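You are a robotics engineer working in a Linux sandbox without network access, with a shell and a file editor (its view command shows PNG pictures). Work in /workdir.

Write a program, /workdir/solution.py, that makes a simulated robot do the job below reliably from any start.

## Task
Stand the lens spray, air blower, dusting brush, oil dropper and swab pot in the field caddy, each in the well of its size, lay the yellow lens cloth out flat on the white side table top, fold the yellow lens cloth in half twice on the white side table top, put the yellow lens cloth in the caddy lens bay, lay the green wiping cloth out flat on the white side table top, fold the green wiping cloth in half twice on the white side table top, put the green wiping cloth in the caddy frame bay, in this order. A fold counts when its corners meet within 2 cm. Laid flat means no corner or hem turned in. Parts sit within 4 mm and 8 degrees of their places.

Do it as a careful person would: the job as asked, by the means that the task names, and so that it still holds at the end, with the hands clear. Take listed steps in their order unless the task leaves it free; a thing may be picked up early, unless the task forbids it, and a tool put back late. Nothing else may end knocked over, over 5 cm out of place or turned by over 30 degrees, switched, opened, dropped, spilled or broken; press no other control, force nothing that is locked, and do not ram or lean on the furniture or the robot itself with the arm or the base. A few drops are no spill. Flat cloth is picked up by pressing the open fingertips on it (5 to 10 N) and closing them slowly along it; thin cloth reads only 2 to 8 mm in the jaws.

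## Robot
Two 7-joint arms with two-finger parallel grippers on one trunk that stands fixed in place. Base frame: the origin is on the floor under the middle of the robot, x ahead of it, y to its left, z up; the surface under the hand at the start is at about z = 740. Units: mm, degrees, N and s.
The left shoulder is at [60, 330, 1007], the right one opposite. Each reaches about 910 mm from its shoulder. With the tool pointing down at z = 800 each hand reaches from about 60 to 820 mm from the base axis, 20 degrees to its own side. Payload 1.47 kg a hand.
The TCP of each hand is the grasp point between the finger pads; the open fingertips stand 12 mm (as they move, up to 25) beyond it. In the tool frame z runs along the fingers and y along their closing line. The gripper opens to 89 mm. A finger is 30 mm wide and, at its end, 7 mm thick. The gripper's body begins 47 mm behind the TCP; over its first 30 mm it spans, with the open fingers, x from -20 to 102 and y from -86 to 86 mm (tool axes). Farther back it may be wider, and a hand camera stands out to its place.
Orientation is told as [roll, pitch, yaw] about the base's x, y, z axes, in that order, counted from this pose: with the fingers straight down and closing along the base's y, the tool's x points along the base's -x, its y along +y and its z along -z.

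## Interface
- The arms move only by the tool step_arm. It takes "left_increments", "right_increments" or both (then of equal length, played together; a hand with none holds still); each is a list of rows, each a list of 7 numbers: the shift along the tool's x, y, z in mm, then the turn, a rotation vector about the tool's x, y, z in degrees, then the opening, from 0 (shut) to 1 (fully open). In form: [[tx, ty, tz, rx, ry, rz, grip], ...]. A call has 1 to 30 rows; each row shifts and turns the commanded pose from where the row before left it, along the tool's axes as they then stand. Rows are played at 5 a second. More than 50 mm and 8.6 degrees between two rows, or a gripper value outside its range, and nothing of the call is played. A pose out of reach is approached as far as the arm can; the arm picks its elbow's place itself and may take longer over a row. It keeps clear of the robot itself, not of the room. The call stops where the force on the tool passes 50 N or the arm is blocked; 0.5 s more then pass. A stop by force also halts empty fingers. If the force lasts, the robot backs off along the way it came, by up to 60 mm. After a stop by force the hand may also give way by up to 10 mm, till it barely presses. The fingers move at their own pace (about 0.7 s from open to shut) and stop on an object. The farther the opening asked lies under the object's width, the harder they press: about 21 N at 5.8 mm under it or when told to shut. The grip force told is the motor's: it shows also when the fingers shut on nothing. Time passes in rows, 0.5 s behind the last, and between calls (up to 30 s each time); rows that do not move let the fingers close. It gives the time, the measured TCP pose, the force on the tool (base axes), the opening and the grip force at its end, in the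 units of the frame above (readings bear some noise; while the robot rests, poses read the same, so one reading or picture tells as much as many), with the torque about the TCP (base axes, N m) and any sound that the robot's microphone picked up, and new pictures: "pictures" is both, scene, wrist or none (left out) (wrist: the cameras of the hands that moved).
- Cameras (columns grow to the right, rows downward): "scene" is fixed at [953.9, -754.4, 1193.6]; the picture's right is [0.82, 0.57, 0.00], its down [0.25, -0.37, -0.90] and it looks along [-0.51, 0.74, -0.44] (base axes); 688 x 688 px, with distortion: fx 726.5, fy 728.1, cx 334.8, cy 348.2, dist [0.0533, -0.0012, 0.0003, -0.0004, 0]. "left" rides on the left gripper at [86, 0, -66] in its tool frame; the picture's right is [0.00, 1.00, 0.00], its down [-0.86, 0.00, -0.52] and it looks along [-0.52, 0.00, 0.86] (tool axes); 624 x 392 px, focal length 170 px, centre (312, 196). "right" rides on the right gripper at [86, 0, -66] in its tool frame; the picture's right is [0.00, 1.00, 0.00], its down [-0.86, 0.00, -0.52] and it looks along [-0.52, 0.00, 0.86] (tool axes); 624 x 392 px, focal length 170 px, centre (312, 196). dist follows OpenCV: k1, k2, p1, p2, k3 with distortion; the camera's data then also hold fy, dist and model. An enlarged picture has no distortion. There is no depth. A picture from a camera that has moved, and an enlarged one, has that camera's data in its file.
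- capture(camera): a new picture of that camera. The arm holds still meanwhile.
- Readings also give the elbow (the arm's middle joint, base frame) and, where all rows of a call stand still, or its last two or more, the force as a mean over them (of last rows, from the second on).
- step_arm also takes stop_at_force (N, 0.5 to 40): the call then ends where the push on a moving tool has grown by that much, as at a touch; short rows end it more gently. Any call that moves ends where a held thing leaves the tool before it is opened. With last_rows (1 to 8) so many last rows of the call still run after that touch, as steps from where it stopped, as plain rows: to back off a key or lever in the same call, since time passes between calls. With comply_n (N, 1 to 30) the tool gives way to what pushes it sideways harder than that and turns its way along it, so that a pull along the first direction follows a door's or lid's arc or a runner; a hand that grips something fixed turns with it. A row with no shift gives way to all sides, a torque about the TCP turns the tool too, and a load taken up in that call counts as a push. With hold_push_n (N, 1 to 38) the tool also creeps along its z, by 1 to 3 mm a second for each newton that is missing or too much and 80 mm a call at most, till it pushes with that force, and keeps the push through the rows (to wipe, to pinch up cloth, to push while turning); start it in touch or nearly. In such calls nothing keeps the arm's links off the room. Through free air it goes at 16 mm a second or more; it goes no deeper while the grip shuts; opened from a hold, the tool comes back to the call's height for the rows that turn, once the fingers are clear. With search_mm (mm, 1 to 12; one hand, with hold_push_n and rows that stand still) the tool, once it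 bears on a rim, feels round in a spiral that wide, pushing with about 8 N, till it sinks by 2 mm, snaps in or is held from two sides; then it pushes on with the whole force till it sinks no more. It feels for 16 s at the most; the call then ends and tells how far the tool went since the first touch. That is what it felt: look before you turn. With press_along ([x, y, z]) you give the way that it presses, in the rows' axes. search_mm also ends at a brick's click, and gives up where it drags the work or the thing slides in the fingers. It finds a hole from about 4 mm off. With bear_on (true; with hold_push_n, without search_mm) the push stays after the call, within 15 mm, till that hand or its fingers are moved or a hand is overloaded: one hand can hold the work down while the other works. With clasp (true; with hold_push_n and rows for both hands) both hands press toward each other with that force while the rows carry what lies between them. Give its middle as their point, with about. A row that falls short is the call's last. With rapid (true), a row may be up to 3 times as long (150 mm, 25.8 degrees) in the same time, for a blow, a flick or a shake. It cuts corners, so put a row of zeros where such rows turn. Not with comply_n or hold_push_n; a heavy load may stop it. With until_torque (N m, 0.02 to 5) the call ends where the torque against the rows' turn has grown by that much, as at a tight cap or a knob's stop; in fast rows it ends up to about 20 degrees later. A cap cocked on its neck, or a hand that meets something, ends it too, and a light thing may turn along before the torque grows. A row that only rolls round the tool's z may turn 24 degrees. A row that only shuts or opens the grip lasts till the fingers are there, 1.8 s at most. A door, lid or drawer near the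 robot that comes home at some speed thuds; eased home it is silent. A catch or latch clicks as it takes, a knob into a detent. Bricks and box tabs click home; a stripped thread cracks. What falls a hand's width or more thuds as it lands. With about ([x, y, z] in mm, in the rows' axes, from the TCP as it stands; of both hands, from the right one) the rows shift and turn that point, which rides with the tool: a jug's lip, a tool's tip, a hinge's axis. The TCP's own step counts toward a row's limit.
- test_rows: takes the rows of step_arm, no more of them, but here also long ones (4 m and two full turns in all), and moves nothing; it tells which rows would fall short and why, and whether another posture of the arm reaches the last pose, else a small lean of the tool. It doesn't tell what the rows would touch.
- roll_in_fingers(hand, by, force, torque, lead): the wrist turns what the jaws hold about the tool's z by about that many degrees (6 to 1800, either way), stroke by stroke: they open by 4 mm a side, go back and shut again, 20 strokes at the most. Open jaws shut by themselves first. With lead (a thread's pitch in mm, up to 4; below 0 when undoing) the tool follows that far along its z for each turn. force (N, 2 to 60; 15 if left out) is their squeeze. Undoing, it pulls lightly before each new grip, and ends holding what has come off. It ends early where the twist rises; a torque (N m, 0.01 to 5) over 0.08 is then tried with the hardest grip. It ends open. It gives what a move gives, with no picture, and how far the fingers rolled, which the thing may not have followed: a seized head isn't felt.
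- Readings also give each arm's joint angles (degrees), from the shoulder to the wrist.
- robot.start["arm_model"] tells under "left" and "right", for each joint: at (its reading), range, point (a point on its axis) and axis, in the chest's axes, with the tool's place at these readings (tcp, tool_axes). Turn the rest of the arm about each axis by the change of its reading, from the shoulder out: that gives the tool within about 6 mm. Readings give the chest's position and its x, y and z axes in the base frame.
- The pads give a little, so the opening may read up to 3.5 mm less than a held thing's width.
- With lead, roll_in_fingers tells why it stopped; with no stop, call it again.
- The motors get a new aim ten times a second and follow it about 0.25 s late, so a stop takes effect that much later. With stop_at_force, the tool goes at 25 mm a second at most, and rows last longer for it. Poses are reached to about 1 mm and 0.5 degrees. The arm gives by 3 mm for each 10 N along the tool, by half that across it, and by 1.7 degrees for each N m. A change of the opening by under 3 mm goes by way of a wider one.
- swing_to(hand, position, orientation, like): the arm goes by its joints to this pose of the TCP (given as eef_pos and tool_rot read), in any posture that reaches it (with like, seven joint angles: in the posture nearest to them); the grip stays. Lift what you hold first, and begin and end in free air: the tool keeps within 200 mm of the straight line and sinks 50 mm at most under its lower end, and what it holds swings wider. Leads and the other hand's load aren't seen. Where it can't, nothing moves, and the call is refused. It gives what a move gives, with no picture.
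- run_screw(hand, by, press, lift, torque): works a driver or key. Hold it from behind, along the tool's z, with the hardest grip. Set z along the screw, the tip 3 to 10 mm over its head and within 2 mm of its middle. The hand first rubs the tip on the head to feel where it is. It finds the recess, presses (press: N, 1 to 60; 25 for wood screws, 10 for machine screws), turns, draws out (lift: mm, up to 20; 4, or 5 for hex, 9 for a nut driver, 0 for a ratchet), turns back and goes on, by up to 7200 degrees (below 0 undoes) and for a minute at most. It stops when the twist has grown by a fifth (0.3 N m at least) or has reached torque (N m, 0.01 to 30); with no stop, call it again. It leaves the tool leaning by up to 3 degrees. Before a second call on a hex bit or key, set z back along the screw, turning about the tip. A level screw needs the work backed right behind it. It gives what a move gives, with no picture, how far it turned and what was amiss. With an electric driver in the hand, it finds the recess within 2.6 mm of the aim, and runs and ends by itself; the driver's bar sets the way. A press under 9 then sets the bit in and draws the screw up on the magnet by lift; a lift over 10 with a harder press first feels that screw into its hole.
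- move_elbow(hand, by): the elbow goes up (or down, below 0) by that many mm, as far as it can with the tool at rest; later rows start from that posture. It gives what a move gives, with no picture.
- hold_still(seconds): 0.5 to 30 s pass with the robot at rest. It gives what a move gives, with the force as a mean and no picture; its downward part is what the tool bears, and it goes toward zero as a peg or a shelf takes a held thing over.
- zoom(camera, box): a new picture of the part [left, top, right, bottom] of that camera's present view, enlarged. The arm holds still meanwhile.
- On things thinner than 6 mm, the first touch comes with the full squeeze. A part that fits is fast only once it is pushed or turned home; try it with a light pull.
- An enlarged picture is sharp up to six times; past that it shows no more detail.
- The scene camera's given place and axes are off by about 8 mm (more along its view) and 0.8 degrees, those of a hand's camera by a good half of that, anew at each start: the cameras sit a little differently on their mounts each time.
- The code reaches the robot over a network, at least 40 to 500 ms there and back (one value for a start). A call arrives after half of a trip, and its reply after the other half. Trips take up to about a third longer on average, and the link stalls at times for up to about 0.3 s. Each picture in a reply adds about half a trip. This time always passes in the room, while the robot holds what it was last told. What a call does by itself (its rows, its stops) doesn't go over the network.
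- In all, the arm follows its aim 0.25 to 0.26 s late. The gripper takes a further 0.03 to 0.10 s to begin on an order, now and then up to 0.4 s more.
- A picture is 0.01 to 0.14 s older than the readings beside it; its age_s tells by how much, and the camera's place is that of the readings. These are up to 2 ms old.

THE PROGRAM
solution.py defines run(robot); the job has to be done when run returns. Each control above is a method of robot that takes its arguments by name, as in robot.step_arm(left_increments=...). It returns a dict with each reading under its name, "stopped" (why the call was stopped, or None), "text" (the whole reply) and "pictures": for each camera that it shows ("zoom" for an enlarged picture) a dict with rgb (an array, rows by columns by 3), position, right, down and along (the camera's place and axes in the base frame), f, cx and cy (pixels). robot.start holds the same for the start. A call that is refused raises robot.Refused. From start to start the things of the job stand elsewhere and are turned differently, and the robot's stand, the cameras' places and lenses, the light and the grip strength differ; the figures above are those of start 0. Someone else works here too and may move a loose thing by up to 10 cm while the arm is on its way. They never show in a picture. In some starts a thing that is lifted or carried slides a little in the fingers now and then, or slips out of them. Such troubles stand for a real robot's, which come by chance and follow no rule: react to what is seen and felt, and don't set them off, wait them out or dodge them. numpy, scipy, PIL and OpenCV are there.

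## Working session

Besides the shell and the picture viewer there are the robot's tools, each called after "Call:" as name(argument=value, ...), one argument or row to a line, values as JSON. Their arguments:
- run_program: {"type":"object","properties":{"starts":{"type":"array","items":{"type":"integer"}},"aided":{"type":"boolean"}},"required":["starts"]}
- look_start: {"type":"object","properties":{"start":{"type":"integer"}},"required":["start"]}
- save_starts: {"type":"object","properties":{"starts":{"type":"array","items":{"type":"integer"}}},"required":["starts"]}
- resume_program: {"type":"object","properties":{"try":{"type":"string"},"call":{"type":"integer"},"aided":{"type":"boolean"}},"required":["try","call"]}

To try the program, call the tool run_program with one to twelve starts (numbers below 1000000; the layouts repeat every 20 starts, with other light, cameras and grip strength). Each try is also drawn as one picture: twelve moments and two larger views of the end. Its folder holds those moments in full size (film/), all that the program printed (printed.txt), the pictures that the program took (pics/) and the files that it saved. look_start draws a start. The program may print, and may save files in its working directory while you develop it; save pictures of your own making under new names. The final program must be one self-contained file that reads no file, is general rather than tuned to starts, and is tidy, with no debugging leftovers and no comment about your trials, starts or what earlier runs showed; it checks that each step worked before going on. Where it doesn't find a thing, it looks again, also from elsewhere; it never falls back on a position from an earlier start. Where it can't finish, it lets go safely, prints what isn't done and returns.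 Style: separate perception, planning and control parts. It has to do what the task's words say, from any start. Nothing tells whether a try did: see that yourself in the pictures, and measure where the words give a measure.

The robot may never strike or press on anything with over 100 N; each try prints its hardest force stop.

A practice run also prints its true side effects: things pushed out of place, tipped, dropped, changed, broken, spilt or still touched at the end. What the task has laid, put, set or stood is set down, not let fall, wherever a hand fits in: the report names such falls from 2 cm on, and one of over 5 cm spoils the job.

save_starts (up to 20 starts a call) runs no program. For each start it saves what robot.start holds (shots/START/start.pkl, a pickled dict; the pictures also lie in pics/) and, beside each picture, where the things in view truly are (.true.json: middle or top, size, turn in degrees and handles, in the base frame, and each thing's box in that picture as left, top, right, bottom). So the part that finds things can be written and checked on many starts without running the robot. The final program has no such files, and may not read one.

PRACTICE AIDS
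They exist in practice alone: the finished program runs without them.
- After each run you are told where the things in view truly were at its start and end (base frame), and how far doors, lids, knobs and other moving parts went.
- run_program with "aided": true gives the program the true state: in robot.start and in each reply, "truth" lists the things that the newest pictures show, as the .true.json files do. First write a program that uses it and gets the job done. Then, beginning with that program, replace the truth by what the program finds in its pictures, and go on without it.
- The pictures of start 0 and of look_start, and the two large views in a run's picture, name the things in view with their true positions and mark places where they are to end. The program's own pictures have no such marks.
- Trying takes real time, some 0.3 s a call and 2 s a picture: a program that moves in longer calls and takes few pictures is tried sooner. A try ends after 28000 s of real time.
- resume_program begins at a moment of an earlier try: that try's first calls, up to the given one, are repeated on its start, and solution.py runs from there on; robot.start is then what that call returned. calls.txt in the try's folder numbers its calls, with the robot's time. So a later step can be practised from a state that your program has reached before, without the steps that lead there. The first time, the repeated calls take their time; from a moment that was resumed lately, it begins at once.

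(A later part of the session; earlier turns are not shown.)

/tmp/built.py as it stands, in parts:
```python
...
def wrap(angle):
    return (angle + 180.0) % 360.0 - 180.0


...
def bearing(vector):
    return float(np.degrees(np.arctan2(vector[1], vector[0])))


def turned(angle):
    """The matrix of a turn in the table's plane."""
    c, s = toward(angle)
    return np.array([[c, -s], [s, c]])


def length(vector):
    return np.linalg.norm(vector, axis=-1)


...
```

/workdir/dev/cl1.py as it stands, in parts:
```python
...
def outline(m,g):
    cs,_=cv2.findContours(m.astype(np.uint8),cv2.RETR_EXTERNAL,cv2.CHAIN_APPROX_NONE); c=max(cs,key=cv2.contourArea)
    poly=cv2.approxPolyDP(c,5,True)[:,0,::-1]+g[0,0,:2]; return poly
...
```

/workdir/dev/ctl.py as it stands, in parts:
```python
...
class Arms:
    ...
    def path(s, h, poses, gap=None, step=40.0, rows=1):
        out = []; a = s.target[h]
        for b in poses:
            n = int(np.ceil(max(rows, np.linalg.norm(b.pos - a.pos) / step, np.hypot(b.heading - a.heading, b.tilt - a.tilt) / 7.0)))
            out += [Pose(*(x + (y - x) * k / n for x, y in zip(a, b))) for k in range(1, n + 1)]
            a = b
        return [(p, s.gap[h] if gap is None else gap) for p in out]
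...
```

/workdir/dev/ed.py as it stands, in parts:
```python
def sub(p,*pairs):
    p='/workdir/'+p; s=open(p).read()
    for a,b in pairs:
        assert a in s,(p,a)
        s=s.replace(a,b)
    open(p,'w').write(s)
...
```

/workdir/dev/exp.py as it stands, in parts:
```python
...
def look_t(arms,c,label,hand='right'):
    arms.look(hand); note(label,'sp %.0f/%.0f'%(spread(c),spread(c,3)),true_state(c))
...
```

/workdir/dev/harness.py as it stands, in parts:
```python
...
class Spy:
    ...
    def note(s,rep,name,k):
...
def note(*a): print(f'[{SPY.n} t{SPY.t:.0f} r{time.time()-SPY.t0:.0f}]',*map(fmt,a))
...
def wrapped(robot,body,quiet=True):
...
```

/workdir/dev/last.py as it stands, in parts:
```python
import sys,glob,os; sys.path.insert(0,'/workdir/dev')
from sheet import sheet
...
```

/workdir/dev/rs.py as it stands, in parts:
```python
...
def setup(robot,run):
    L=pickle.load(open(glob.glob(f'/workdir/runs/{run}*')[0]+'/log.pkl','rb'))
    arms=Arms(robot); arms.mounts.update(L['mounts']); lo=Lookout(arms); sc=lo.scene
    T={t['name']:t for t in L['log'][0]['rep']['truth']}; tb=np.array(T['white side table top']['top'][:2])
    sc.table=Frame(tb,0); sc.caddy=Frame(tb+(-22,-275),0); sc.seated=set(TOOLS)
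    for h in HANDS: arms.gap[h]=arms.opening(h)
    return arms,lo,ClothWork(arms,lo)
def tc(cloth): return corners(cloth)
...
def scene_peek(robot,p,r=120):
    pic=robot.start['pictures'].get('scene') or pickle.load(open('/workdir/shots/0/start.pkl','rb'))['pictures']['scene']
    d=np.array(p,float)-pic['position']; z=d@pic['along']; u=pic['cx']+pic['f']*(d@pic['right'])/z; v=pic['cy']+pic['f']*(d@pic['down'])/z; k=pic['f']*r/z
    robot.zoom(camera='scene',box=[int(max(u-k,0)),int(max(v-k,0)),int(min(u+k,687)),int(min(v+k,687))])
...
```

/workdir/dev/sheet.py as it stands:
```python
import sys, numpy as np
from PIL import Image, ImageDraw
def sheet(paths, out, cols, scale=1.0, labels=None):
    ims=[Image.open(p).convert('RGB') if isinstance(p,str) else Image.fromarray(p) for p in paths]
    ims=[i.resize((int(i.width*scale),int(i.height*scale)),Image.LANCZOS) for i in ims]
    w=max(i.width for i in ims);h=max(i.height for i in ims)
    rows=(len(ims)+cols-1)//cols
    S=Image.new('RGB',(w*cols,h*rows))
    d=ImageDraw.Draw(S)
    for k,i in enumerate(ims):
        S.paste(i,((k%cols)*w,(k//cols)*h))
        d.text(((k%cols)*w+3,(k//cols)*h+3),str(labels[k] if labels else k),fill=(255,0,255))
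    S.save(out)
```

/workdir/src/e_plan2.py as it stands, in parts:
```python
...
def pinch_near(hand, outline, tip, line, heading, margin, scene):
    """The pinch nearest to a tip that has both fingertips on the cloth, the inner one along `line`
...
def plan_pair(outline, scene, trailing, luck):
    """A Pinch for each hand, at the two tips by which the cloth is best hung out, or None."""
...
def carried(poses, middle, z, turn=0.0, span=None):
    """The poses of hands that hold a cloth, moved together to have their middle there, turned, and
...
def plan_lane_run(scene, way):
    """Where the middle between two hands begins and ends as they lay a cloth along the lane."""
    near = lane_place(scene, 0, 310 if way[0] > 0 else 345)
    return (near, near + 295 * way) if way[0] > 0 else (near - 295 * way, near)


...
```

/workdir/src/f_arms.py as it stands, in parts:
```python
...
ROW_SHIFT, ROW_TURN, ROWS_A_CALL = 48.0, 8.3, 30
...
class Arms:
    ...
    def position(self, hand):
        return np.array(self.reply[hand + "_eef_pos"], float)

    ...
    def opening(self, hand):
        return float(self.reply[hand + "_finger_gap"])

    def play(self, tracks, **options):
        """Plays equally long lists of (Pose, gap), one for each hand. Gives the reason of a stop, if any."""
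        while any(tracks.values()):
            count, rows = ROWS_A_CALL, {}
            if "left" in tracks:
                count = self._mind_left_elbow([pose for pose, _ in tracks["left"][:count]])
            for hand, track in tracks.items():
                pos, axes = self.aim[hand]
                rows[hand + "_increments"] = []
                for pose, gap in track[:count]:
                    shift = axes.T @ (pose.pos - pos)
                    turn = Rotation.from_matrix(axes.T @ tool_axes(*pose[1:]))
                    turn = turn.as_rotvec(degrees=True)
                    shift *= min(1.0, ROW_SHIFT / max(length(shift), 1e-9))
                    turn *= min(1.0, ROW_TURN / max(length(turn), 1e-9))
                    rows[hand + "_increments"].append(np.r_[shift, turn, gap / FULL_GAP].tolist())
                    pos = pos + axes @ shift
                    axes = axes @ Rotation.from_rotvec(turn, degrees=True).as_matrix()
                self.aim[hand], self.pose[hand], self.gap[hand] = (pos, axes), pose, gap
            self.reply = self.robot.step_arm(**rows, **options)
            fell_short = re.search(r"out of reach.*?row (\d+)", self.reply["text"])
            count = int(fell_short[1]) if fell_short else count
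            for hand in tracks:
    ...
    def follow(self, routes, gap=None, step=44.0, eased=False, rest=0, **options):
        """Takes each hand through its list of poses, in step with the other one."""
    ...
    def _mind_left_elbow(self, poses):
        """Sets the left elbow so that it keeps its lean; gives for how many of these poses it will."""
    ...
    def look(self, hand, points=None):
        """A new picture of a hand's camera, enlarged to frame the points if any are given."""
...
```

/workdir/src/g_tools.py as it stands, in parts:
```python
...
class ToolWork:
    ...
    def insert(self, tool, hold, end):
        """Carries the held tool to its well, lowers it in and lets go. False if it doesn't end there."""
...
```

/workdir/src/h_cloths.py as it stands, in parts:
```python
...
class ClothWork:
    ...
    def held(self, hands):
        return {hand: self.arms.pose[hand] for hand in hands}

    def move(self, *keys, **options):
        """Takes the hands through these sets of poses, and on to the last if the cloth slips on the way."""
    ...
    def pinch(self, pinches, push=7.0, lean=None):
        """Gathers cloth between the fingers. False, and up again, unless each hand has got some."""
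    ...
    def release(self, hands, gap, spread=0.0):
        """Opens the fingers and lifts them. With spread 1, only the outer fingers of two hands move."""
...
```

View /workdir/viz/s0.png

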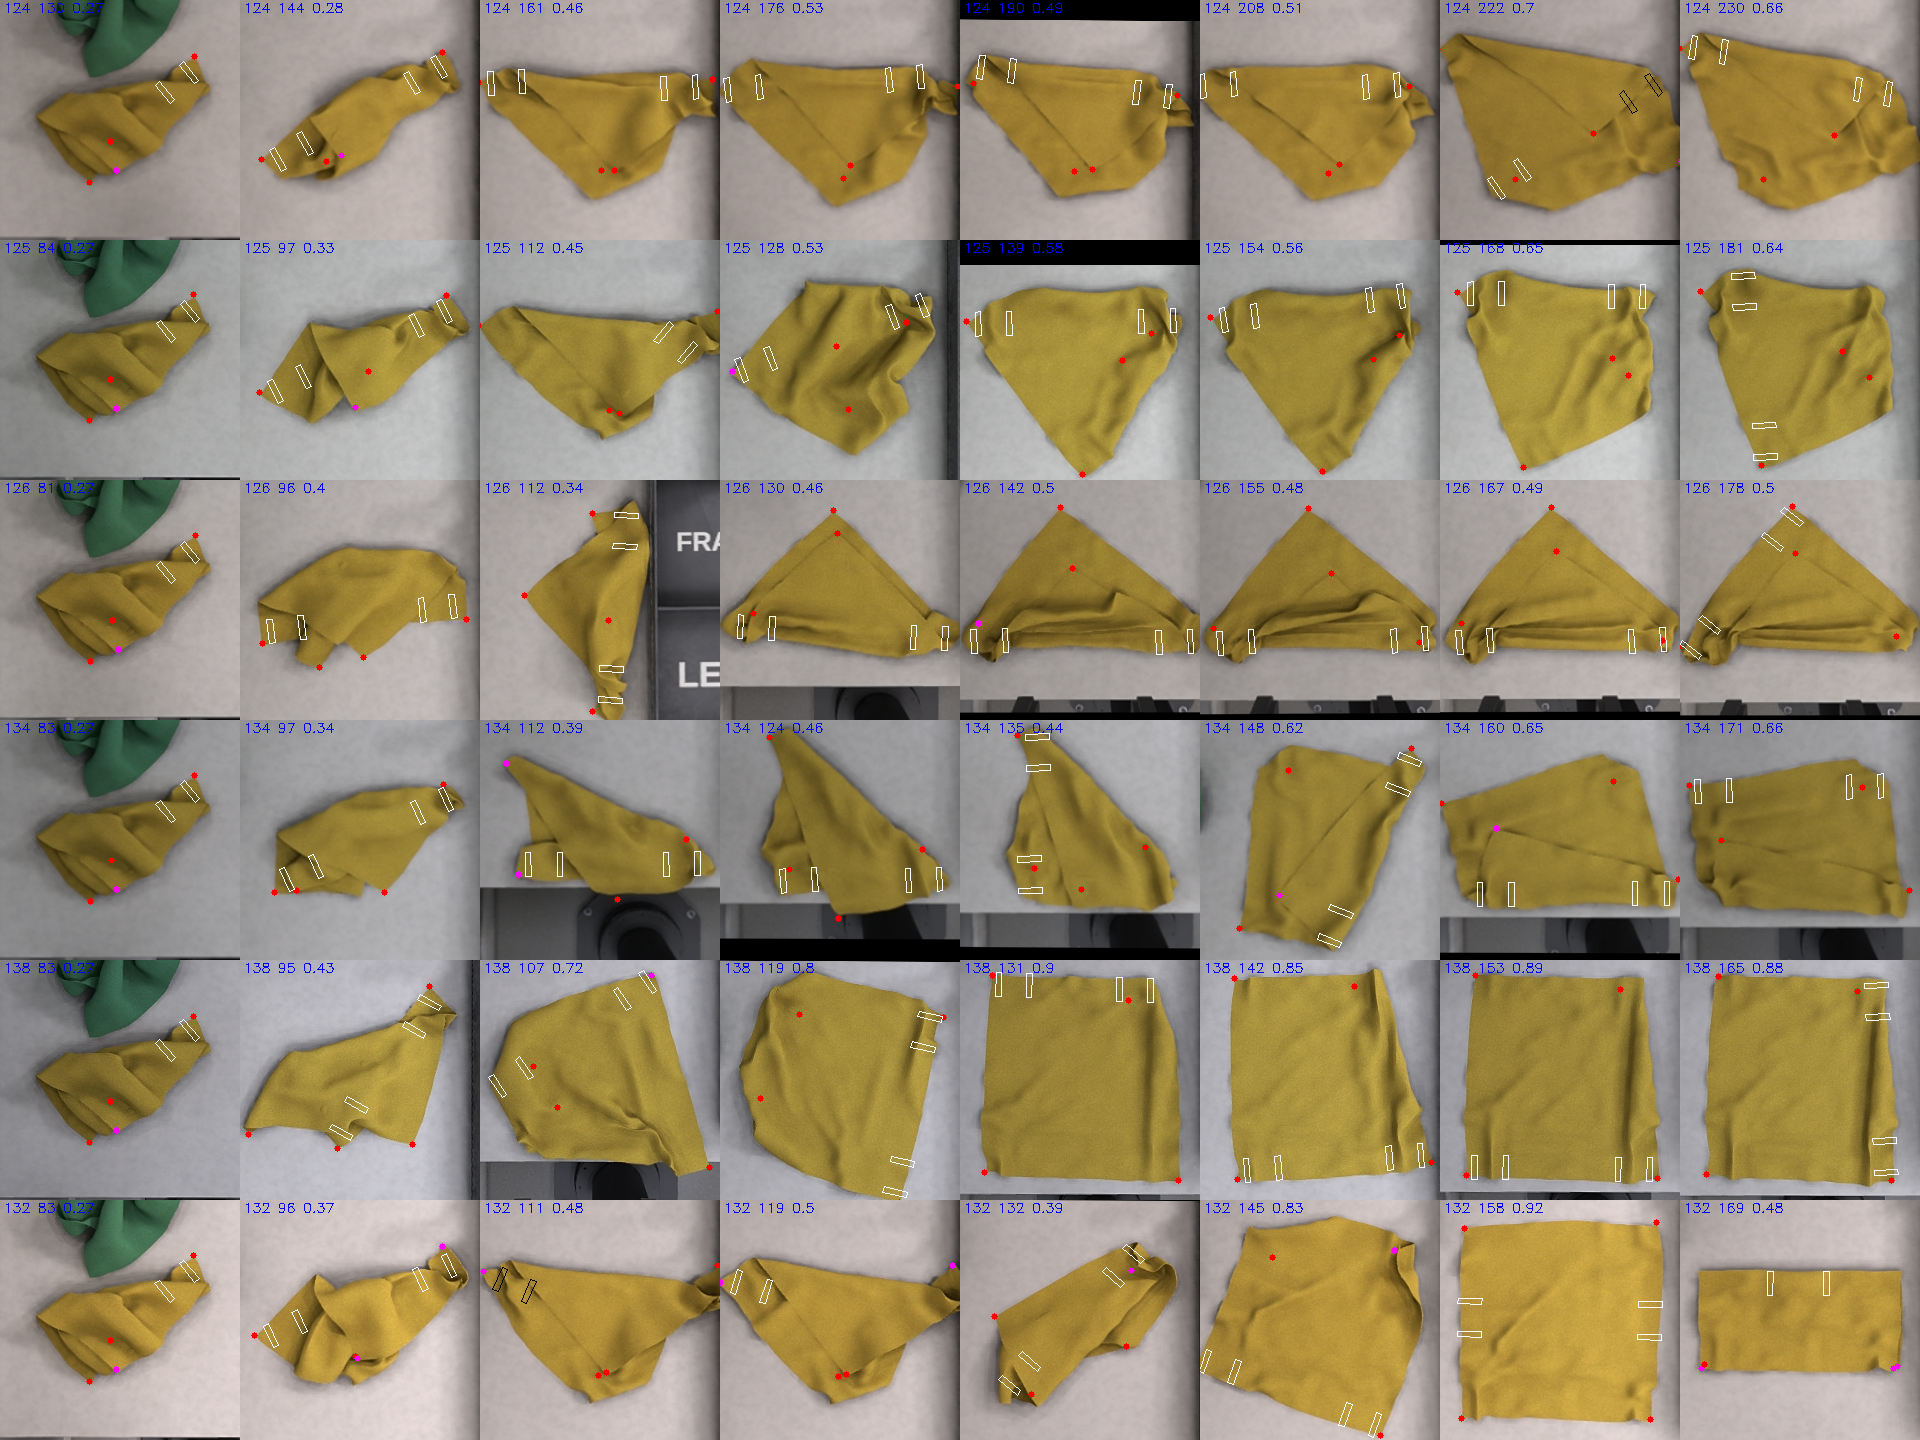

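```bash
cd /workdir; grep -l rapid dev/*.py runs/*/calls.txt 2>/dev/null | head; grep SEEN runs/048_start138/printed.txt | cut -c1-60; sed -n '/single/,/SEEN/p' runs/048_start138/printed.txt | head -8 | cut -c1-200; sed -n 83,108p runs/048_start138/calls.txt | cut -c1-150; cat dev/rs.py; cat src/b_view.py | sed -n 1,110p; python3 -c "import mujoco" ; python3 -c "import numba"; which gcc cc g++
```

```text
[83 t160 r212] SEEN yellow 16629 [114.5,210.2] [21.9,7.9,3.5
[95 t186 r287] SEEN yellow 26847 [165.3,298.3] [62.1,48.6,1.
[107 t211 r366] SEEN yellow 46369 [234.7,254.3] [45.8,0.0,4.
[119 t236 r432] SEEN yellow 51983 [234.4,253.6] [1.7,12.2,22
[131 t262 r481] SEEN yellow 58443 [248.5,252.9] [0.0,9.5,2.3
[142 t289 r539] SEEN yellow 54577 [246.5,255.8] [5.0,7.2,17.
[153 t313 r581] SEEN yellow 57707 [244.2,257.2] [5.5,0.0,4.6
[165 t339 r623] SEEN yellow 56965 [240.0,257.0] [6.4,0.0,5.3
[180 t370 r705] SEEN yellow 55661 [248.8,254.8] [0.0,5.4,3.1
[83 t160 r212]   single left [544.5,215.9]
[87 t168 r232]   pinched ((8.70 [509.0,246.6,767.2]))
[89 t177 r268]   release ((1.90 [621.1,-25.0,770.7]))
[95 t186 r287] SEEN yellow 26847 [165.3,298.3] [62.1,48.6,1.5,20.0] open 0.43 top 768.0 [[474,192,741],[456,80,741],[658,-34,741],[461,-13,741]] 
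83 160.6 s zoom
84 162.8 s step_arm
85 164.6 s step_arm
86 165.8 s step_arm
87 168.5 s step_arm
88 172.3 s step_arm
89 176.8 s step_arm
90 179.4 s step_arm
91 180.6 s step_arm
92 183.7 s step_arm
93 183.8 s zoom
94 185.8 s step_arm
95 185.9 s zoom
96 188.8 s step_arm
97 190.6 s step_arm
98 191.8 s step_arm
99 194.4 s step_arm
100 198.3 s step_arm
101 200.2 s step_arm
102 203.8 s step_arm
103 205.3 s step_arm
104 206.3 s step_arm
105 209.5 s step_arm
106 210.7 s swing_to
107 210.8 s zoom
108 213.8 s step_arm
from harness import *
import harness, glob
def setup(robot,run):
    L=pickle.load(open(glob.glob(f'/workdir/runs/{run}*')[0]+'/log.pkl','rb'))
    arms=Arms(robot); arms.mounts.update(L['mounts']); lo=Lookout(arms); sc=lo.scene
    T={t['name']:t for t in L['log'][0]['rep']['truth']}; tb=np.array(T['white side table top']['top'][:2])
    sc.table=Frame(tb,0); sc.caddy=Frame(tb+(-22,-275),0); sc.seated=set(TOOLS)
    for h in HANDS: arms.gap[h]=arms.opening(h)
    return arms,lo,ClothWork(arms,lo)
def tc(cloth): return corners(cloth)
def spread(cloth,dim=2):
    C=tc(cloth)[:,:dim]; return max(length(a-b) for a in C for b in C)
def peek(arms,hand,p,r=90):
    p=np.array(p,float); p=np.r_[p,760][:3]
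    return arms.look(hand,[p+(a,b,c) for a in(-r,r) for b in(-r,r) for c in(-r/2,r/2)])
def scene_peek(robot,p,r=120):
    pic=robot.start['pictures'].get('scene') or pickle.load(open('/workdir/shots/0/start.pkl','rb'))['pictures']['scene']
    d=np.array(p,float)-pic['position']; z=d@pic['along']; u=pic['cx']+pic['f']*(d@pic['right'])/z; v=pic['cy']+pic['f']*(d@pic['down'])/z; k=pic['f']*r/z
    robot.zoom(camera='scene',box=[int(max(u-k,0)),int(max(v-k,0)),int(min(u+k,687)),int(min(v+k,687))])
def bull(w,hand,tip,inward,inner=26,gap=44,push=6,both=False,head=None):
    """outer finger on the table beyond tip; inner finger on the cloth"""
    P=tip+inward*(inner-gap/2); H=easy_heading(hand,P,bearing(inward)+90,180) if head is None else head
    return w.pinch({hand:Pinch(pose_at(P,PINCH_Z,H),gap,np.zeros(2) if both else inward)},push=push)
def sweep(w,hand,edge,inward,inner=26,gap=44,push=6,roll=0.,tilt=0.,head=None,anchor=1.):
    """outer finger beyond the edge, lower by roll"""
    H=easy_heading(hand,edge,bearing(inward)+90,180) if head is None else head
    sgn=np.sign(toward(H-90)@-inward)   # +y finger is the outer one
    P=edge+inward*(inner-gap/2)-inward*22*np.sin(np.radians(roll))-toward(H)*22*np.sin(np.radians(tilt))
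    return w.pinch({hand:Pinch(pose_at(P,PINCH_Z,H,tilt,sgn*roll),gap,anchor*inward)},push=push)
# ======================================================================================
# Perception: pictures and cameras
# ======================================================================================

# log(red / green) and log(blue / green) of each paint, in white light
CHROMA = {"red": (1.30, -0.10), "orange": (0.52, -1.45), "yellow": (0.17, -1.20),
          "tan": (0.14, -0.24), "blue": (-0.63, 0.64), "sky": (-0.78, 0.37),
          "green": (-0.78, -0.35), "white": (0.0, 0.0)}


class View:
    """A hand camera's picture. `mounts` maps each hand to its camera's error in place and turn."""

    def __init__(self, picture, hand, reply, mounts):
        self.rgb = np.ascontiguousarray(picture["rgb"])
        self.hand, self.mounts = hand, mounts
        self.focal = float(picture["f"])
        self.middle = np.array([picture["cx"], picture["cy"]], float) - 0.5
        u, _, v = np.linalg.svd(np.stack([picture[k] for k in ("right", "down", "along")], 1))
        self.told_axes, self.told_place = u @ v, np.array(picture["position"], float)
        self.grippers = [(*read_pose(reply, h), reply[h + "_finger_gap"]) for h in HANDS]
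        self._paints = self._free = None
        self._contrasts = {}

    @property
    def place(self):
        return self.told_place + self.told_axes @ self.mounts[self.hand][:3]

    @property
    def axes(self):
        turn = Rotation.from_rotvec(self.mounts[self.hand][3:], degrees=True)
        return self.told_axes @ turn.as_matrix()

    def project(self, points):
        seen = (np.asarray(points, float) - self.place) @ self.axes
        return seen[..., :2] / np.maximum(seen[..., 2:], 1e-3) * self.focal + self.middle

    def rays(self, pixels):
        return at_height((np.asarray(pixels, float) - self.middle) / self.focal, 1.0) @ self.axes.T

    def on_plane(self, pixels, z):
        rays = self.rays(pixels)
        return self.place + rays * ((z - self.place[2]) / rays[..., 2:])

    def sample(self, image, points, outside=0.0):
        """The values of an image of this view at the points of an array (rows, columns, 3)."""
        pixels = np.clip(self.project(points), -1e4, 1e4).astype(np.float32)
        return cv2.remap(image, pixels[..., 0], pixels[..., 1], cv2.INTER_LINEAR,
                         borderValue=(outside,) * 3)

    @property
    def grey(self):
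        return cv2.cvtColor(self.rgb, cv2.COLOR_RGB2GRAY).astype(np.float32)

    @property
    def free(self):
        """1 where no gripper hides the room, else 0."""
        if self._free is None:
            free = np.ones(self.rgb.shape[:2], np.uint8)
            for tcp, axes, gap in self.grippers:
                for low, high in gripper_boxes(gap):
                    corners = np.array(list(itertools.product(*zip(low - 1, high + 1))))
                    corners = corners @ axes.T + tcp
                    if ((corners - self.place) @ self.axes[:, 2]).min() > 5:
                        hull = cv2.convexHull(np.round(self.project(corners)).astype(np.int32))
                        cv2.fillConvexPoly(free, hull, 0)
            self._free = free.astype(np.float32)
        return self._free

    def contrast(self, blur):
        """The products xx, xy and yy of the colour gradient, at a blur given in pixels."""
        blur = round(max(blur, 0.7), 1)
        if blur not in self._contrasts:
            smooth = cv2.GaussianBlur(self.rgb.astype(np.float32), (0, 0), blur) * (blur / 100)
            down, right = np.gradient(smooth, axis=(0, 1))
            self._contrasts[blur] = np.dstack([(a * b).sum(axis=2) for a, b in
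                                               ((right, right), (right, down), (down, down))])
        return self._contrasts[blur]

    def edge_support(self, points, tangents, blur):
        """How clearly (0 to 1) each row of points lies on edges that run along their tangents."""
        pixels = self.project(points)
        x, y = np.moveaxis(unit(self.project(points + tangents) - pixels), -1, 0)
        scale = self.focal / max((points.mean(axis=(0, 1)) - self.place) @ self.axes[:, 2], 20.0)
        xx, xy, yy = np.moveaxis(self.sample(self.contrast(blur * scale), points), -1, 0)
        step = np.sqrt(np.maximum((xx - yy) * (y * y - x * x) - 4 * xy * x * y, 0.0))
        seen = self.sample(self.free, points)
        return (seen * step / (step + 0.12)).sum(axis=1) / np.maximum(seen.sum(axis=1),
                                                                      0.4 * points.shape[1])

    def paint(self, colour):
        """1 where the picture shows this colour, else 0."""
        if self._paints is None:
            self._paints = classify_colours(self.rgb)
        return (self._paints == (*CHROMA, "dark").index(colour)).astype(np.float32)


def classify_colours(rgb):
    """The index in CHROMA of each pixel's colour, or one past its end for dark grey."""
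    smooth = cv2.GaussianBlur(rgb.astype(np.float32), (0, 0), 0.7) + 4.0
    chroma = np.log(smooth[..., (0, 2)] / smooth[..., 1:2])
    light = smooth.max(axis=2)
    neutral = (length(chroma) < 0.25) & (light > 70)
    if neutral.sum() < 200:
        neutral = length(chroma) <= np.percentile(length(chroma), 5)
    chroma -= np.median(chroma[neutral], axis=0)
    strength = length(chroma)
    paints = np.array(list(CHROMA.values()))
    names = list(CHROMA)
    hues = unit(chroma) @ unit(paints[:-1]).TTraceback (most recent call last):
  File "<string>", line 1, in <module>
    import numba
ModuleNotFoundError: No module named 'numba'
which: no gcc in (/usr/local/sbin:/usr/local/bin:/usr/sbin:/usr/bin:/sbin:/bin)
which: no cc in (/usr/local/sbin:/usr/local/bin:/usr/sbin:/usr/bin:/sbin:/bin)
which: no g++ in (/usr/local/sbin:/usr/local/bin:/usr/sbin:/usr/bin:/sbin:/bin)
```

```bash
cd /workdir; cat dev/ed.py dev/res.sh dev/last.py dev/lib.py; python3 - <<'E'
import sys; sys.path.insert(0,'/workdir/dev')
from ed import *
sub('/workdir/src/f_arms.py',
("""        while any(tracks.values()):
            count, rows = ROWS_A_CALL, {}""","""        stride = 3.0 if options.get("rapid") else 1.0
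        while any(tracks.values()):
            count, rows = ROWS_A_CALL, {}"""),
("ROW_SHIFT / max(length(shift)","stride * ROW_SHIFT / max(length(shift)"),
("ROW_TURN / max(length(turn)","stride * ROW_TURN / max(length(turn)"))
E
cat > dev/lab.py <<'E'
from exp import *
def hang(w,outline):
    arms, poses = w.arms, w.held(HANDS)
    left, right = (poses[hand].pos[:2] for hand in HANDS)
    middle, turn = (left + right) / 2, wrap(90 - bearing(left - right))
    way = np.array([-np.sign((turned(turn) @ (outline.middle - middle))[0]), 0.0])
    start, end = plan_lane_run(w.scene, way); mid=start+150*way
    w.move(carried(poses, (middle + outline.middle) / 2, 880, 0.2 * turn),
              carried(poses, middle + 0.7 * (mid - middle), 1020, 0.7 * turn),
              carried(poses, mid, 1040, turn), rest=2)
    taut = carried(poses, mid, 1040, turn, max(270, length(left - right)))
    arms.follow({hand: [pose] for hand, pose in taut.items()}, step=3, stop_at_force=2.0)
    span = length((arms.position("left") - arms.position("right"))[:2]) - 6
    note('  span', length(left - right), span, turn, way)
    start,end=(p+(0, max(span / 2 - 120, 0)) for p in (start,end))
    def at(s,z,sp=span): return carried(poses,start+s*way,z,turn,sp)
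    w.place, w.trailing = end - 115 * way, -way
    return at,span
def dash(w,at,rows,sp):
    K=[at(s,z,sp) for s,z in rows]; t=w.arms.reply['t']
    r=w.arms.play({h:[(k[h],0.) for k in K] for h in HANDS},rapid=True); note('  dash',w.arms.reply['t']-t,len(rows),r,[w.arms.opening(h) for h in HANDS])
def pinch_tips(w,o,a,b):
    left,right=sorted((np.array(a[:2],float),np.array(b[:2],float)),key=lambda p:-p[1]); heading = wrap(bearing(left - right) - 90); margin=9 if o.area > 0.43 * CLOTH_SIDE ** 2 else 13
    P={"left": pinch_near("left", o, left, heading - 90, heading, margin, w.scene),"right": pinch_near("right", o, right, heading + 90, heading, margin, w.scene)}
    return all(P.values()) and w.pinch(P)
E
cat > solution.py <<'E'
import sys; sys.path.insert(0,'/workdir/dev')
from lab import *
def body(robot):
    arms,lo,w=setup(robot,'048_start124'); c=CLOTHS[0]; w.place=tc(c).mean(0)[:2]; w.trailing=np.zeros(2)
    o=w.look(c)
    for k in range(4):
        P=plan_pair(o,w.scene,w.trailing,lambda:0)
        if P and w.pinch(P):
            at,span=hang(w,o); w.move(at(160,1040),rest=5); look_t(arms,c,'hang'); scene_peek(robot,(arms.position('left')+arms.position('right'))/2-(0,0,130),200)
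            dash(w,at,[(80,1040),(0,1030),(100,960),(200,850),(270,785),(295,772)],span-4)
            w.release(HANDS,32.,spread=1.)
        o=w.look(c)
def run(robot): wrapped(robot,body)
E
```

```text
def sub(p,*pairs):
    p='/workdir/'+p; s=open(p).read()
    for a,b in pairs:
        assert a in s,(p,a)
        s=s.replace(a,b)
    open(p,'w').write(s)
def cut(p,start,end,new):
    p='/workdir/'+p; s=open(p).read(); a=s.index(start); b=s.index(end,a+1) if end else len(s)
    open(p,'w').write(s[:a]+new+s[b:])
for r in "$@"; do grep -v '^\s*$' /workdir/runs/${r}_*/printed.txt | grep -v -E '^.2 t|taken|release|untwist|END|lean' | cut -c1-190; done; date
import sys,glob,os; sys.path.insert(0,'/workdir/dev')
from sheet import sheet
n=int(sys.argv[1]); f=[x for r in sys.argv[2:] for x in sorted(glob.glob(f'/workdir/runs/{r}*/pics/*zoom.png'))[-n:]]
sheet(f,'/workdir/viz/s0.png',4,.55,labels=[x.split('/')[3][:3]+' '+os.path.basename(x)[:3] for x in f])
import glob, time
for _f in sorted(glob.glob('/workdir/src/*.py')):
    exec(compile(open(_f).read(), _f, 'exec'))
np.set_printoptions(suppress=True,precision=2,linewidth=160)Traceback (most recent call last):
  File "<stdin>", line 3, in <module>
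  File "/workdir/dev/ed.py", line 2, in sub
    p='/workdir/'+p; s=open(p).read()
                       ~~~~^^^
FileNotFoundError: [Errno 2] No such file or directory: '/workdir//workdir/src/f_arms.py'
```

Call:
resume_program(
  try="048_start124",
  call=144,
  aided=true,
)

```text
start 124: the program ran to its end; ended at 418 s after 76 calls; force stops 0; side effects: none; picture: runs/049_start124/film.png
truly, at the start (base frame, mm): dusting brush middle [413.0, 228.0, 785.0], turned 14.0 degrees; lens spray middle [291.0, 83.0, 790.0], turned -129.0 degrees; oil dropper middle [365.0, 228.0, 772.0], turned 165.0 degrees; air blower middle [426.0, 86.0, 799.0], turned -48.0 degrees; swab pot middle [584.0, 158.0, 780.0], turned 41.0 degrees; yellow lens cloth middle [418.0, 413.0, 755.0], its own corners [[340.0, 447.0, 741.0], [391.0, 420.0, 741.0], [497.0, 316.0, 741.0], [355.0, 413.0, 760.0]], 27% lying open; white side table top top [560.0, 198.0, 740.0], turned -90.0 degrees; caddy lens bay top [394.0, -77.0, 744.0], turned -90.0 degrees; green wiping cloth middle [565.0, 422.0, 757.0], its own corners [[598.0, 471.0, 741.0], [621.0, 403.0, 742.0], [605.0, 405.0, 780.0], [471.0, 447.0, 741.0]], 26% lying open; caddy frame bay top [559.0, -77.0, 744.0], turned -90.0 degrees; field caddy middle [538.0, -77.0, 757.0], turned -90.0 degrees; stub aerial middle [495.0, -249.0, 795.0], turned -90.0 degrees; stub aerial middle [495.0, -293.0, 795.0], turned -90.0 degrees; green key cap middle [333.0, -265.0, 775.0], turned -90.0 degrees; round cell middle [435.0, -315.0, 781.0], turned -90.0 degrees; round cell middle [383.0, -315.0, 781.0], turned -90.0 degrees
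truly, at the end (base frame, mm): dusting brush middle [666.0, -18.0, 789.0], turned 0.0 degrees; lens spray middle [667.0, -78.0, 793.0], turned -177.0 degrees; oil dropper middle [667.0, -138.0, 776.0], turned -116.0 degrees; air blower middle [731.0, -34.0, 803.0], turned -83.0 degrees; swab pot middle [730.0, -121.0, 784.0], turned -4.0 degrees; yellow lens cloth middle [488.0, 175.0, 750.0], its own corners [[513.0, 323.0, 741.0], [484.0, 218.0, 741.0], [510.0, 26.0, 741.0], [436.0, 127.0, 745.0]], 33% lying open; white side table top top [560.0, 198.0, 740.0], turned -90.0 degrees; caddy lens bay top [394.0, -77.0, 744.0], turned -90.0 degrees; green wiping cloth middle [565.0, 422.0, 757.0], its own corners [[598.0, 471.0, 741.0], [621.0, 403.0, 742.0], [605.0, 405.0, 780.0], [471.0, 447.0, 741.0]], 26% lying open; caddy frame bay top [559.0, -77.0, 744.0], turned -90.0 degrees; round cell middle [383.0, -315.0, 781.0], turned -90.0 degrees; red key cap middle [333.0, -315.0, 775.0], turned -90.0 degrees; green key cap middle [333.0, -265.0, 775.0], turned -90.0 degrees; round cell middle [435.0, -315.0, 781.0], turned -90.0 degrees; menu knob middle [333.0, -367.0, 778.0], turned -90.0 degrees; cell holder middle [415.0, -315.0, 771.0], turned -90.0 degrees
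truly, parts that move: bench scale tare button slides from 0 (shut) to 2 (open) mm: -0 at the start, -0 to -0 on the way, -0 at the end
 t406 r249] hang sp 265/269 open 0.22 top 1039.0 [[483,299,1015],[444,214,869],[456,35,972],[430,121,966]]
[72 t411 r260]   dash 4.40 6 None (1.90 2.50)
[72 t411 r260]   release ((1.90 [491.3,275.8,886.4]) (2.50 [492.3,78.8,887.3]))
[76 t418 r267] SEEN yellow 19922 [111.8,290.9] [20.7,27.5,32.2,15.3] open 0.33 top 780.0 [[513,323,741],[484,218,741],[510,26,741],[436,127,745]] 
[76 t418 r267] END
```

```bash
cd /workdir; python3 - <<'E'
import sys; sys.path.insert(0,'/workdir/dev')
from ed import *
sub('src/f_arms.py',
("""        while any(tracks.values()):
            count, rows = ROWS_A_CALL, {}""","""        stride = 3.0 if options.get("rapid") else 1.0
        while any(tracks.values()):
            count, rows = ROWS_A_CALL, {}"""),
("ROW_SHIFT / max(length(shift)","stride * ROW_SHIFT / max(length(shift)"),
("ROW_TURN / max(length(turn)","stride * ROW_TURN / max(length(turn)"))
E
sed -n 1,40p runs/049*/calls.txt | tr '\n' ';'; tail -12 runs/049*/calls.txt | tr '\n' ';'; grep -n "def leans_along" -A22 src/e_plan.py; sh dev/res.sh 049
```

```text
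1 1.4 s move_elbow;2 3.0 s step_arm;3 4.0 s move_elbow;4 7.6 s step_arm;5 11.7 s step_arm;6 13.1 s move_elbow;7 15.9 s step_arm;8 17.1 s move_elbow;9 18.7 s step_arm;10 21.4 s move_elbow;11 23.8 s step_arm;12 25.0 s move_elbow;13 26.6 s step_arm;14 29.1 s step_arm;15 44.3 s step_arm;16 47.9 s step_arm;17 48.0 s zoom;18 49.3 s step_arm;19 52.5 s step_arm;20 53.3 s step_arm;21 54.1 s step_arm;22 58.3 s step_arm;23 58.4 s zoom;24 61.9 s step_arm;25 63.1 s step_arm;26 65.1 s step_arm;27 65.2 s zoom;28 65.5 s zoom;29 68.6 s step_arm;30 68.7 s zoom;31 70.0 s step_arm;32 73.2 s step_arm;33 74.2 s step_arm;34 75.7 s step_arm;35 79.3 s step_arm;36 79.4 s zoom;37 81.7 s step_arm;38 83.4 s step_arm;39 84.9 s step_arm;40 86.7 s step_arm;209 401.8 s step_arm;210 404.4 s step_arm;211 406.2 s step_arm;212 406.3 s capture;213 406.4 s zoom;214 407.4 s move_elbow;215 409.2 s step_arm;216 410.6 s step_arm;217 412.7 s step_arm;218 413.7 s step_arm;219 417.7 s step_arm;220 417.8 s zoom;130:    def leans_along(self, angles, poses):
131-        """The lean now and at each pose, for an arm that moves its joints as little as it can."""
132-        leans = [self.lean(angles)]
133-        for pose in poses:
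134-            for share in (0.5, 1.0):
135-                angles = angles + share * self.step_to(angles, pose.pos, tool_axes(*pose[1:]))[0]
136-            leans.append(self.lean(angles))
137-        return np.array(leans)
138-
139-    def with_lean(self, angles, goal):
140-        """The joint angles that leave the hand where it is and bring the lean nearest to the goal."""
141-        low, high = np.transpose(self.joints["range"])
142-        hand = self.links(angles)[2:]
143-        for _ in range(200):
144-            step, idle = self.step_to(angles, *hand)
145-            moved = min((angles + step + way * idle for way in (-2, 2)),
146-                        key=lambda trial: abs(self.lean(trial) - goal))
147-            if abs(self.lean(angles) - goal) < 1.5 or ((moved < low + 2) | (moved > high - 2)).any():
148-                break
149-            angles = moved
150-        return angles
151-
152-
[7 t302 r20]   pinched ((1.60 [489.4,233.9,766.6]) (3.50 [573.2,92.5,767.0]))
[9 t308 r41]   span 164.37 225.01 -30.65 [1.0,0.0]
[11 t310 r46] hang sp 267/267 open 0.19 top 1044.0 [[485,309,1004],[489,155,841],[485,42,1011],[431,148,913]]
[15 t315 r62]   dash 5.10 6 None (1.60 2.70)
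[20 t323 r71] SEEN yellow 22841 [115.9,306.4] [38.6,0.0,2.1,35.2] open 0.37 top 781.0 [[524,309,741],[488,166,741],[551,21,741],[436,156,746]] 
[20 t323 r71]   pair [524.0,306.0] [551.0,66.0] 2.46
[24 t332 r87]   pinched ((2.00 [530.3,255.1,766.4]) (2.40 [533.3,85.9,766.3]))
[26 t337 r106]   span 169.23 199.70 -1.02 [1.0,0.0]
[28 t339 r112] hang sp 257/263 open 0.22 top 1034.0 [[480,300,1016],[454,182,889],[421,50,960],[414,152,952]]
[32 t344 r133]   dash 4.60 6 None (2.10 2.40)
[37 t352 r146] SEEN yellow 22132 [121.0,305.6] [29.9,0.0,5.9,35.1] open 0.36 top 779.0 [[543,310,741],[478,179,741],[459,24,741],[418,153,742]] 
[37 t352 r146]   pair [542.0,306.0] [518.0,64.0] 2.56
[43 t365 r164]   pinched ((2.50 [535.3,256.1,766.2]) (2.40 [504.7,93.5,766.9]))
[45 t372 r180]   span 165.45 197.70 10.66 [1.0,0.0]
[47 t373 r185] hang sp 258/281 open 0.17 top 1039.0 [[474,293,1010],[447,269,871],[445,37,898],[429,126,951]]
[53 t379 r199]   dash 5.50 6 None (2.50 2.40)
[58 t388 r207] SEEN yellow 23454 [124.1,277.5] [24.1,24.6,17.3,19.1] open 0.38 top 768.0 [[516,323,741],[459,240,741],[464,40,741],[417,143,744]] 
[58 t388 r207]   pair [516.0,319.0] [532.0,67.0] 4.49
[63 t398 r222]   pinched ((1.90 [509.7,270.7,766.0]) (2.50 [510.5,111.8,766.8]))
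[66 t404 r245]   span 158.90 200.40 -0.29 [1.0,0.0]
[68 t406 r249] hang sp 265/269 open 0.22 top 1039.0 [[483,299,1015],[444,214,869],[456,35,972],[430,121,966]]
[72 t411 r260]   dash 4.40 6 None (1.90 2.50)
[76 t418 r267] SEEN yellow 19922 [111.8,290.9] [20.7,27.5,32.2,15.3] open 0.33 top 780.0 [[513,323,741],[484,218,741],[510,26,741],[436,127,745]] 
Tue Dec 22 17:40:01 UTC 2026
```

```bash
cd /workdir; python3 - <<'E'
import sys; sys.path.insert(0,'/workdir/dev')
from ed import *
sub('src/f_arms.py',
("""                count = self._mind_left_elbow([pose for pose, _ in tracks["left"][:count]])
""","""                kept = self._mind_left_elbow([pose for pose, _ in tracks["left"][:count]])
                count = count if options.get("rapid") else kept
"""))
E
```

```text
(no output)
```

Call:
resume_program(
  try="048_start124",
  call=144,
  aided=true,
)

```text
start 124: the program ran to its end; ended at 411 s after 68 calls; force stops 0; side effects: none; picture: runs/050_start124/film.png
truly, at the start (base frame, mm): dusting brush middle [413.0, 228.0, 785.0], turned 14.0 degrees; lens spray middle [291.0, 83.0, 790.0], turned -129.0 degrees; oil dropper middle [365.0, 228.0, 772.0], turned 165.0 degrees; air blower middle [426.0, 86.0, 799.0], turned -48.0 degrees; swab pot middle [584.0, 158.0, 780.0], turned 41.0 degrees; yellow lens cloth middle [418.0, 413.0, 755.0], its own corners [[340.0, 447.0, 741.0], [391.0, 420.0, 741.0], [497.0, 316.0, 741.0], [355.0, 413.0, 760.0]], 27% lying open; white side table top top [560.0, 198.0, 740.0], turned -90.0 degrees; caddy lens bay top [394.0, -77.0, 744.0], turned -90.0 degrees; green wiping cloth middle [565.0, 422.0, 757.0], its own corners [[598.0, 471.0, 741.0], [621.0, 403.0, 742.0], [605.0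, 405.0, 780.0], [471.0, 447.0, 741.0]], 26% lying open; caddy frame bay top [559.0, -77.0, 744.0], turned -90.0 degrees; field caddy middle [538.0, -77.0, 757.0], turned -90.0 degrees; stub aerial middle [495.0, -249.0, 795.0], turned -90.0 degrees; stub aerial middle [495.0, -293.0, 795.0], turned -90.0 degrees; green key cap middle [333.0, -265.0, 775.0], turned -90.0 degrees; round cell middle [435.0, -315.0, 781.0], turned -90.0 degrees; round cell middle [383.0, -315.0, 781.0], turned -90.0 degrees
truly, at the end (base frame, mm): dusting brush middle [665.0, -20.0, 789.0], turned 0.0 degrees; lens spray middle [666.0, -80.0, 793.0], turned -176.0 degrees; oil dropper middle [667.0, -139.0, 776.0], turned -116.0 degrees; air blower middle [730.0, -35.0, 803.0], turned -82.0 degrees; swab pot middle [729.0, -122.0, 784.0], turned -3.0 degrees; yellow lens cloth middle [368.0, 213.0, 749.0], its own corners [[413.0, 60.0, 741.0], [426.0, 190.0, 742.0], [319.0, 330.0, 743.0], [387.0, 271.0, 741.0]], 37% lying open; white side table top top [560.0, 198.0, 740.0], turned -90.0 degrees; caddy lens bay top [393.0, -82.0, 744.0], turned -89.0 degrees; green wiping cloth middle [565.0, 422.0, 757.0], its own corners [[598.0, 471.0, 741.0], [621.0, 403.0, 742.0], [605.0, 405.0, 780.0], [471.0, 447.0, 741.0]], 26% lying open; caddy frame bay top [558.0, -80.0, 744.0], turned -89.0 degrees; round cell middle [383.0, -315.0, 781.0], turned -90.0 degrees; red key cap middle [333.0, -315.0, 775.0], turned -90.0 degrees; green key cap middle [333.0, -265.0, 775.0], turned -90.0 degrees; round cell middle [435.0, -315.0, 781.0], turned -90.0 degrees; menu knob middle [333.0, -367.0, 778.0], turned -90.0 degrees; cell holder middle [415.0, -315.0, 771.0], turned -90.0 degrees
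truly, parts that move: bench scale tare button slides from 0 (shut) to 2 (open) mm: -0 at the start, -0 to -0 on the way, -0 at the end
63,177,915],[453,266,1034],[521,267,886]]
[59 t399 r280]   dash 3.40 6 None (3.30 1.90)
[59 t399 r280]   release ((3.30 [345.1,272.1,772.0]) (1.90 [346.6,81.6,770.3]))
[63 t406 r294]   untwist [31.4,-51.2,-19.2,153.6,-21.8,63.0,24.8]
[68 t411 r298] SEEN yellow 22414 [114.3,283.2] [22.6,19.3,26.5,9.5] open 0.37 top 771.0 [[413,60,741],[426,190,742],[319,330,743],[387,271,741]] 
[68 t411 r298] END
```

```bash
cd /workdir; sh dev/res.sh 050; python3 dev/last.py 12 050
```

```text
[7 t302 r19]   pinched ((1.90 [489.7,234.9,766.2]) (2.90 [571.7,92.8,767.0]))
[9 t308 r39]   span 164.06 222.60 -29.99 [1.0,0.0]
[11 t310 r44] hang sp 256/257 open 0.17 top 1034.0 [[490,298,992],[507,159,843],[487,42,1018],[470,161,925]]
[13 t313 r56]   dash 3.10 6 None (1.90 2.60)
[19 t322 r69] SEEN yellow 25542 [134.6,296.9] [58.8,0.0,21.9,28.3] open 0.42 top 767.0 [[607,314,741],[503,128,743],[628,24,741],[523,157,756]] 
[19 t322 r69]   pair [642.7,262.6] [626.7,25.6] 2.22
[23 t331 r87]   pinched ((0.20 [623.3,236.8,766.1]) (2.90 [612.0,67.3,766.7]))
[23 t331 r87]   not pinched
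[27 t339 r99] SEEN yellow 25463 [149.3,287.1] [57.2,0.0,30.4,34.0] open 0.41 top 772.0 [[625,310,750],[503,127,743],[629,30,741],[517,163,756]] 
[27 t339 r100]   pair [533.5,254.5] [591.5,24.5] 2.97
[31 t348 r119]   pinched ((8.80 [551.8,212.2,766.2]) (3.60 [594.3,72.8,766.8]))
  [32] STOP: stopped in row 4 (left hand): the held thing left the tool; the commanded pose is now the measured one
[34 t358 r176]   span 145.73 264.50 -16.96 [-1.0,0.0]
[36 t360 r184] hang sp 96/214 open 0.09 top 1023.0 [[517,97,757],[460,20,820],[487,39,961],[450,77,881]]
[39 t364 r207]   dash 4.50 6 None (0.10 2.70)
[46 t374 r218] SEEN yellow 20657 [112.6,275.8] [24.1,1.4,40.1,32.5] open 0.34 top 771.0 [[611,95,741],[462,15,741],[385,19,745],[446,99,740]] 
[46 t374 r218]   pair [338.9,25.5] [557.9,23.5] 1.92
[50 t384 r236]   pinched ((3.40 [386.0,44.0,768.7]) (2.40 [523.9,41.5,766.7]))
[54 t394 r264]   span 137.92 191.10 -88.96 [-1.0,0.0]
[56 t396 r269] hang sp 232/237 open 0.16 top 1035.0 [[437,51,935],[463,177,915],[453,266,1034],[521,267,886]]
[59 t399 r280]   dash 3.40 6 None (3.30 1.90)
[68 t411 r298] SEEN yellow 22414 [114.3,283.2] [22.6,19.3,26.5,9.5] open 0.37 top 771.0 [[413,60,741],[426,190,742],[319,330,743],[387,271,741]] 
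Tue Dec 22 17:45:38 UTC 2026
```

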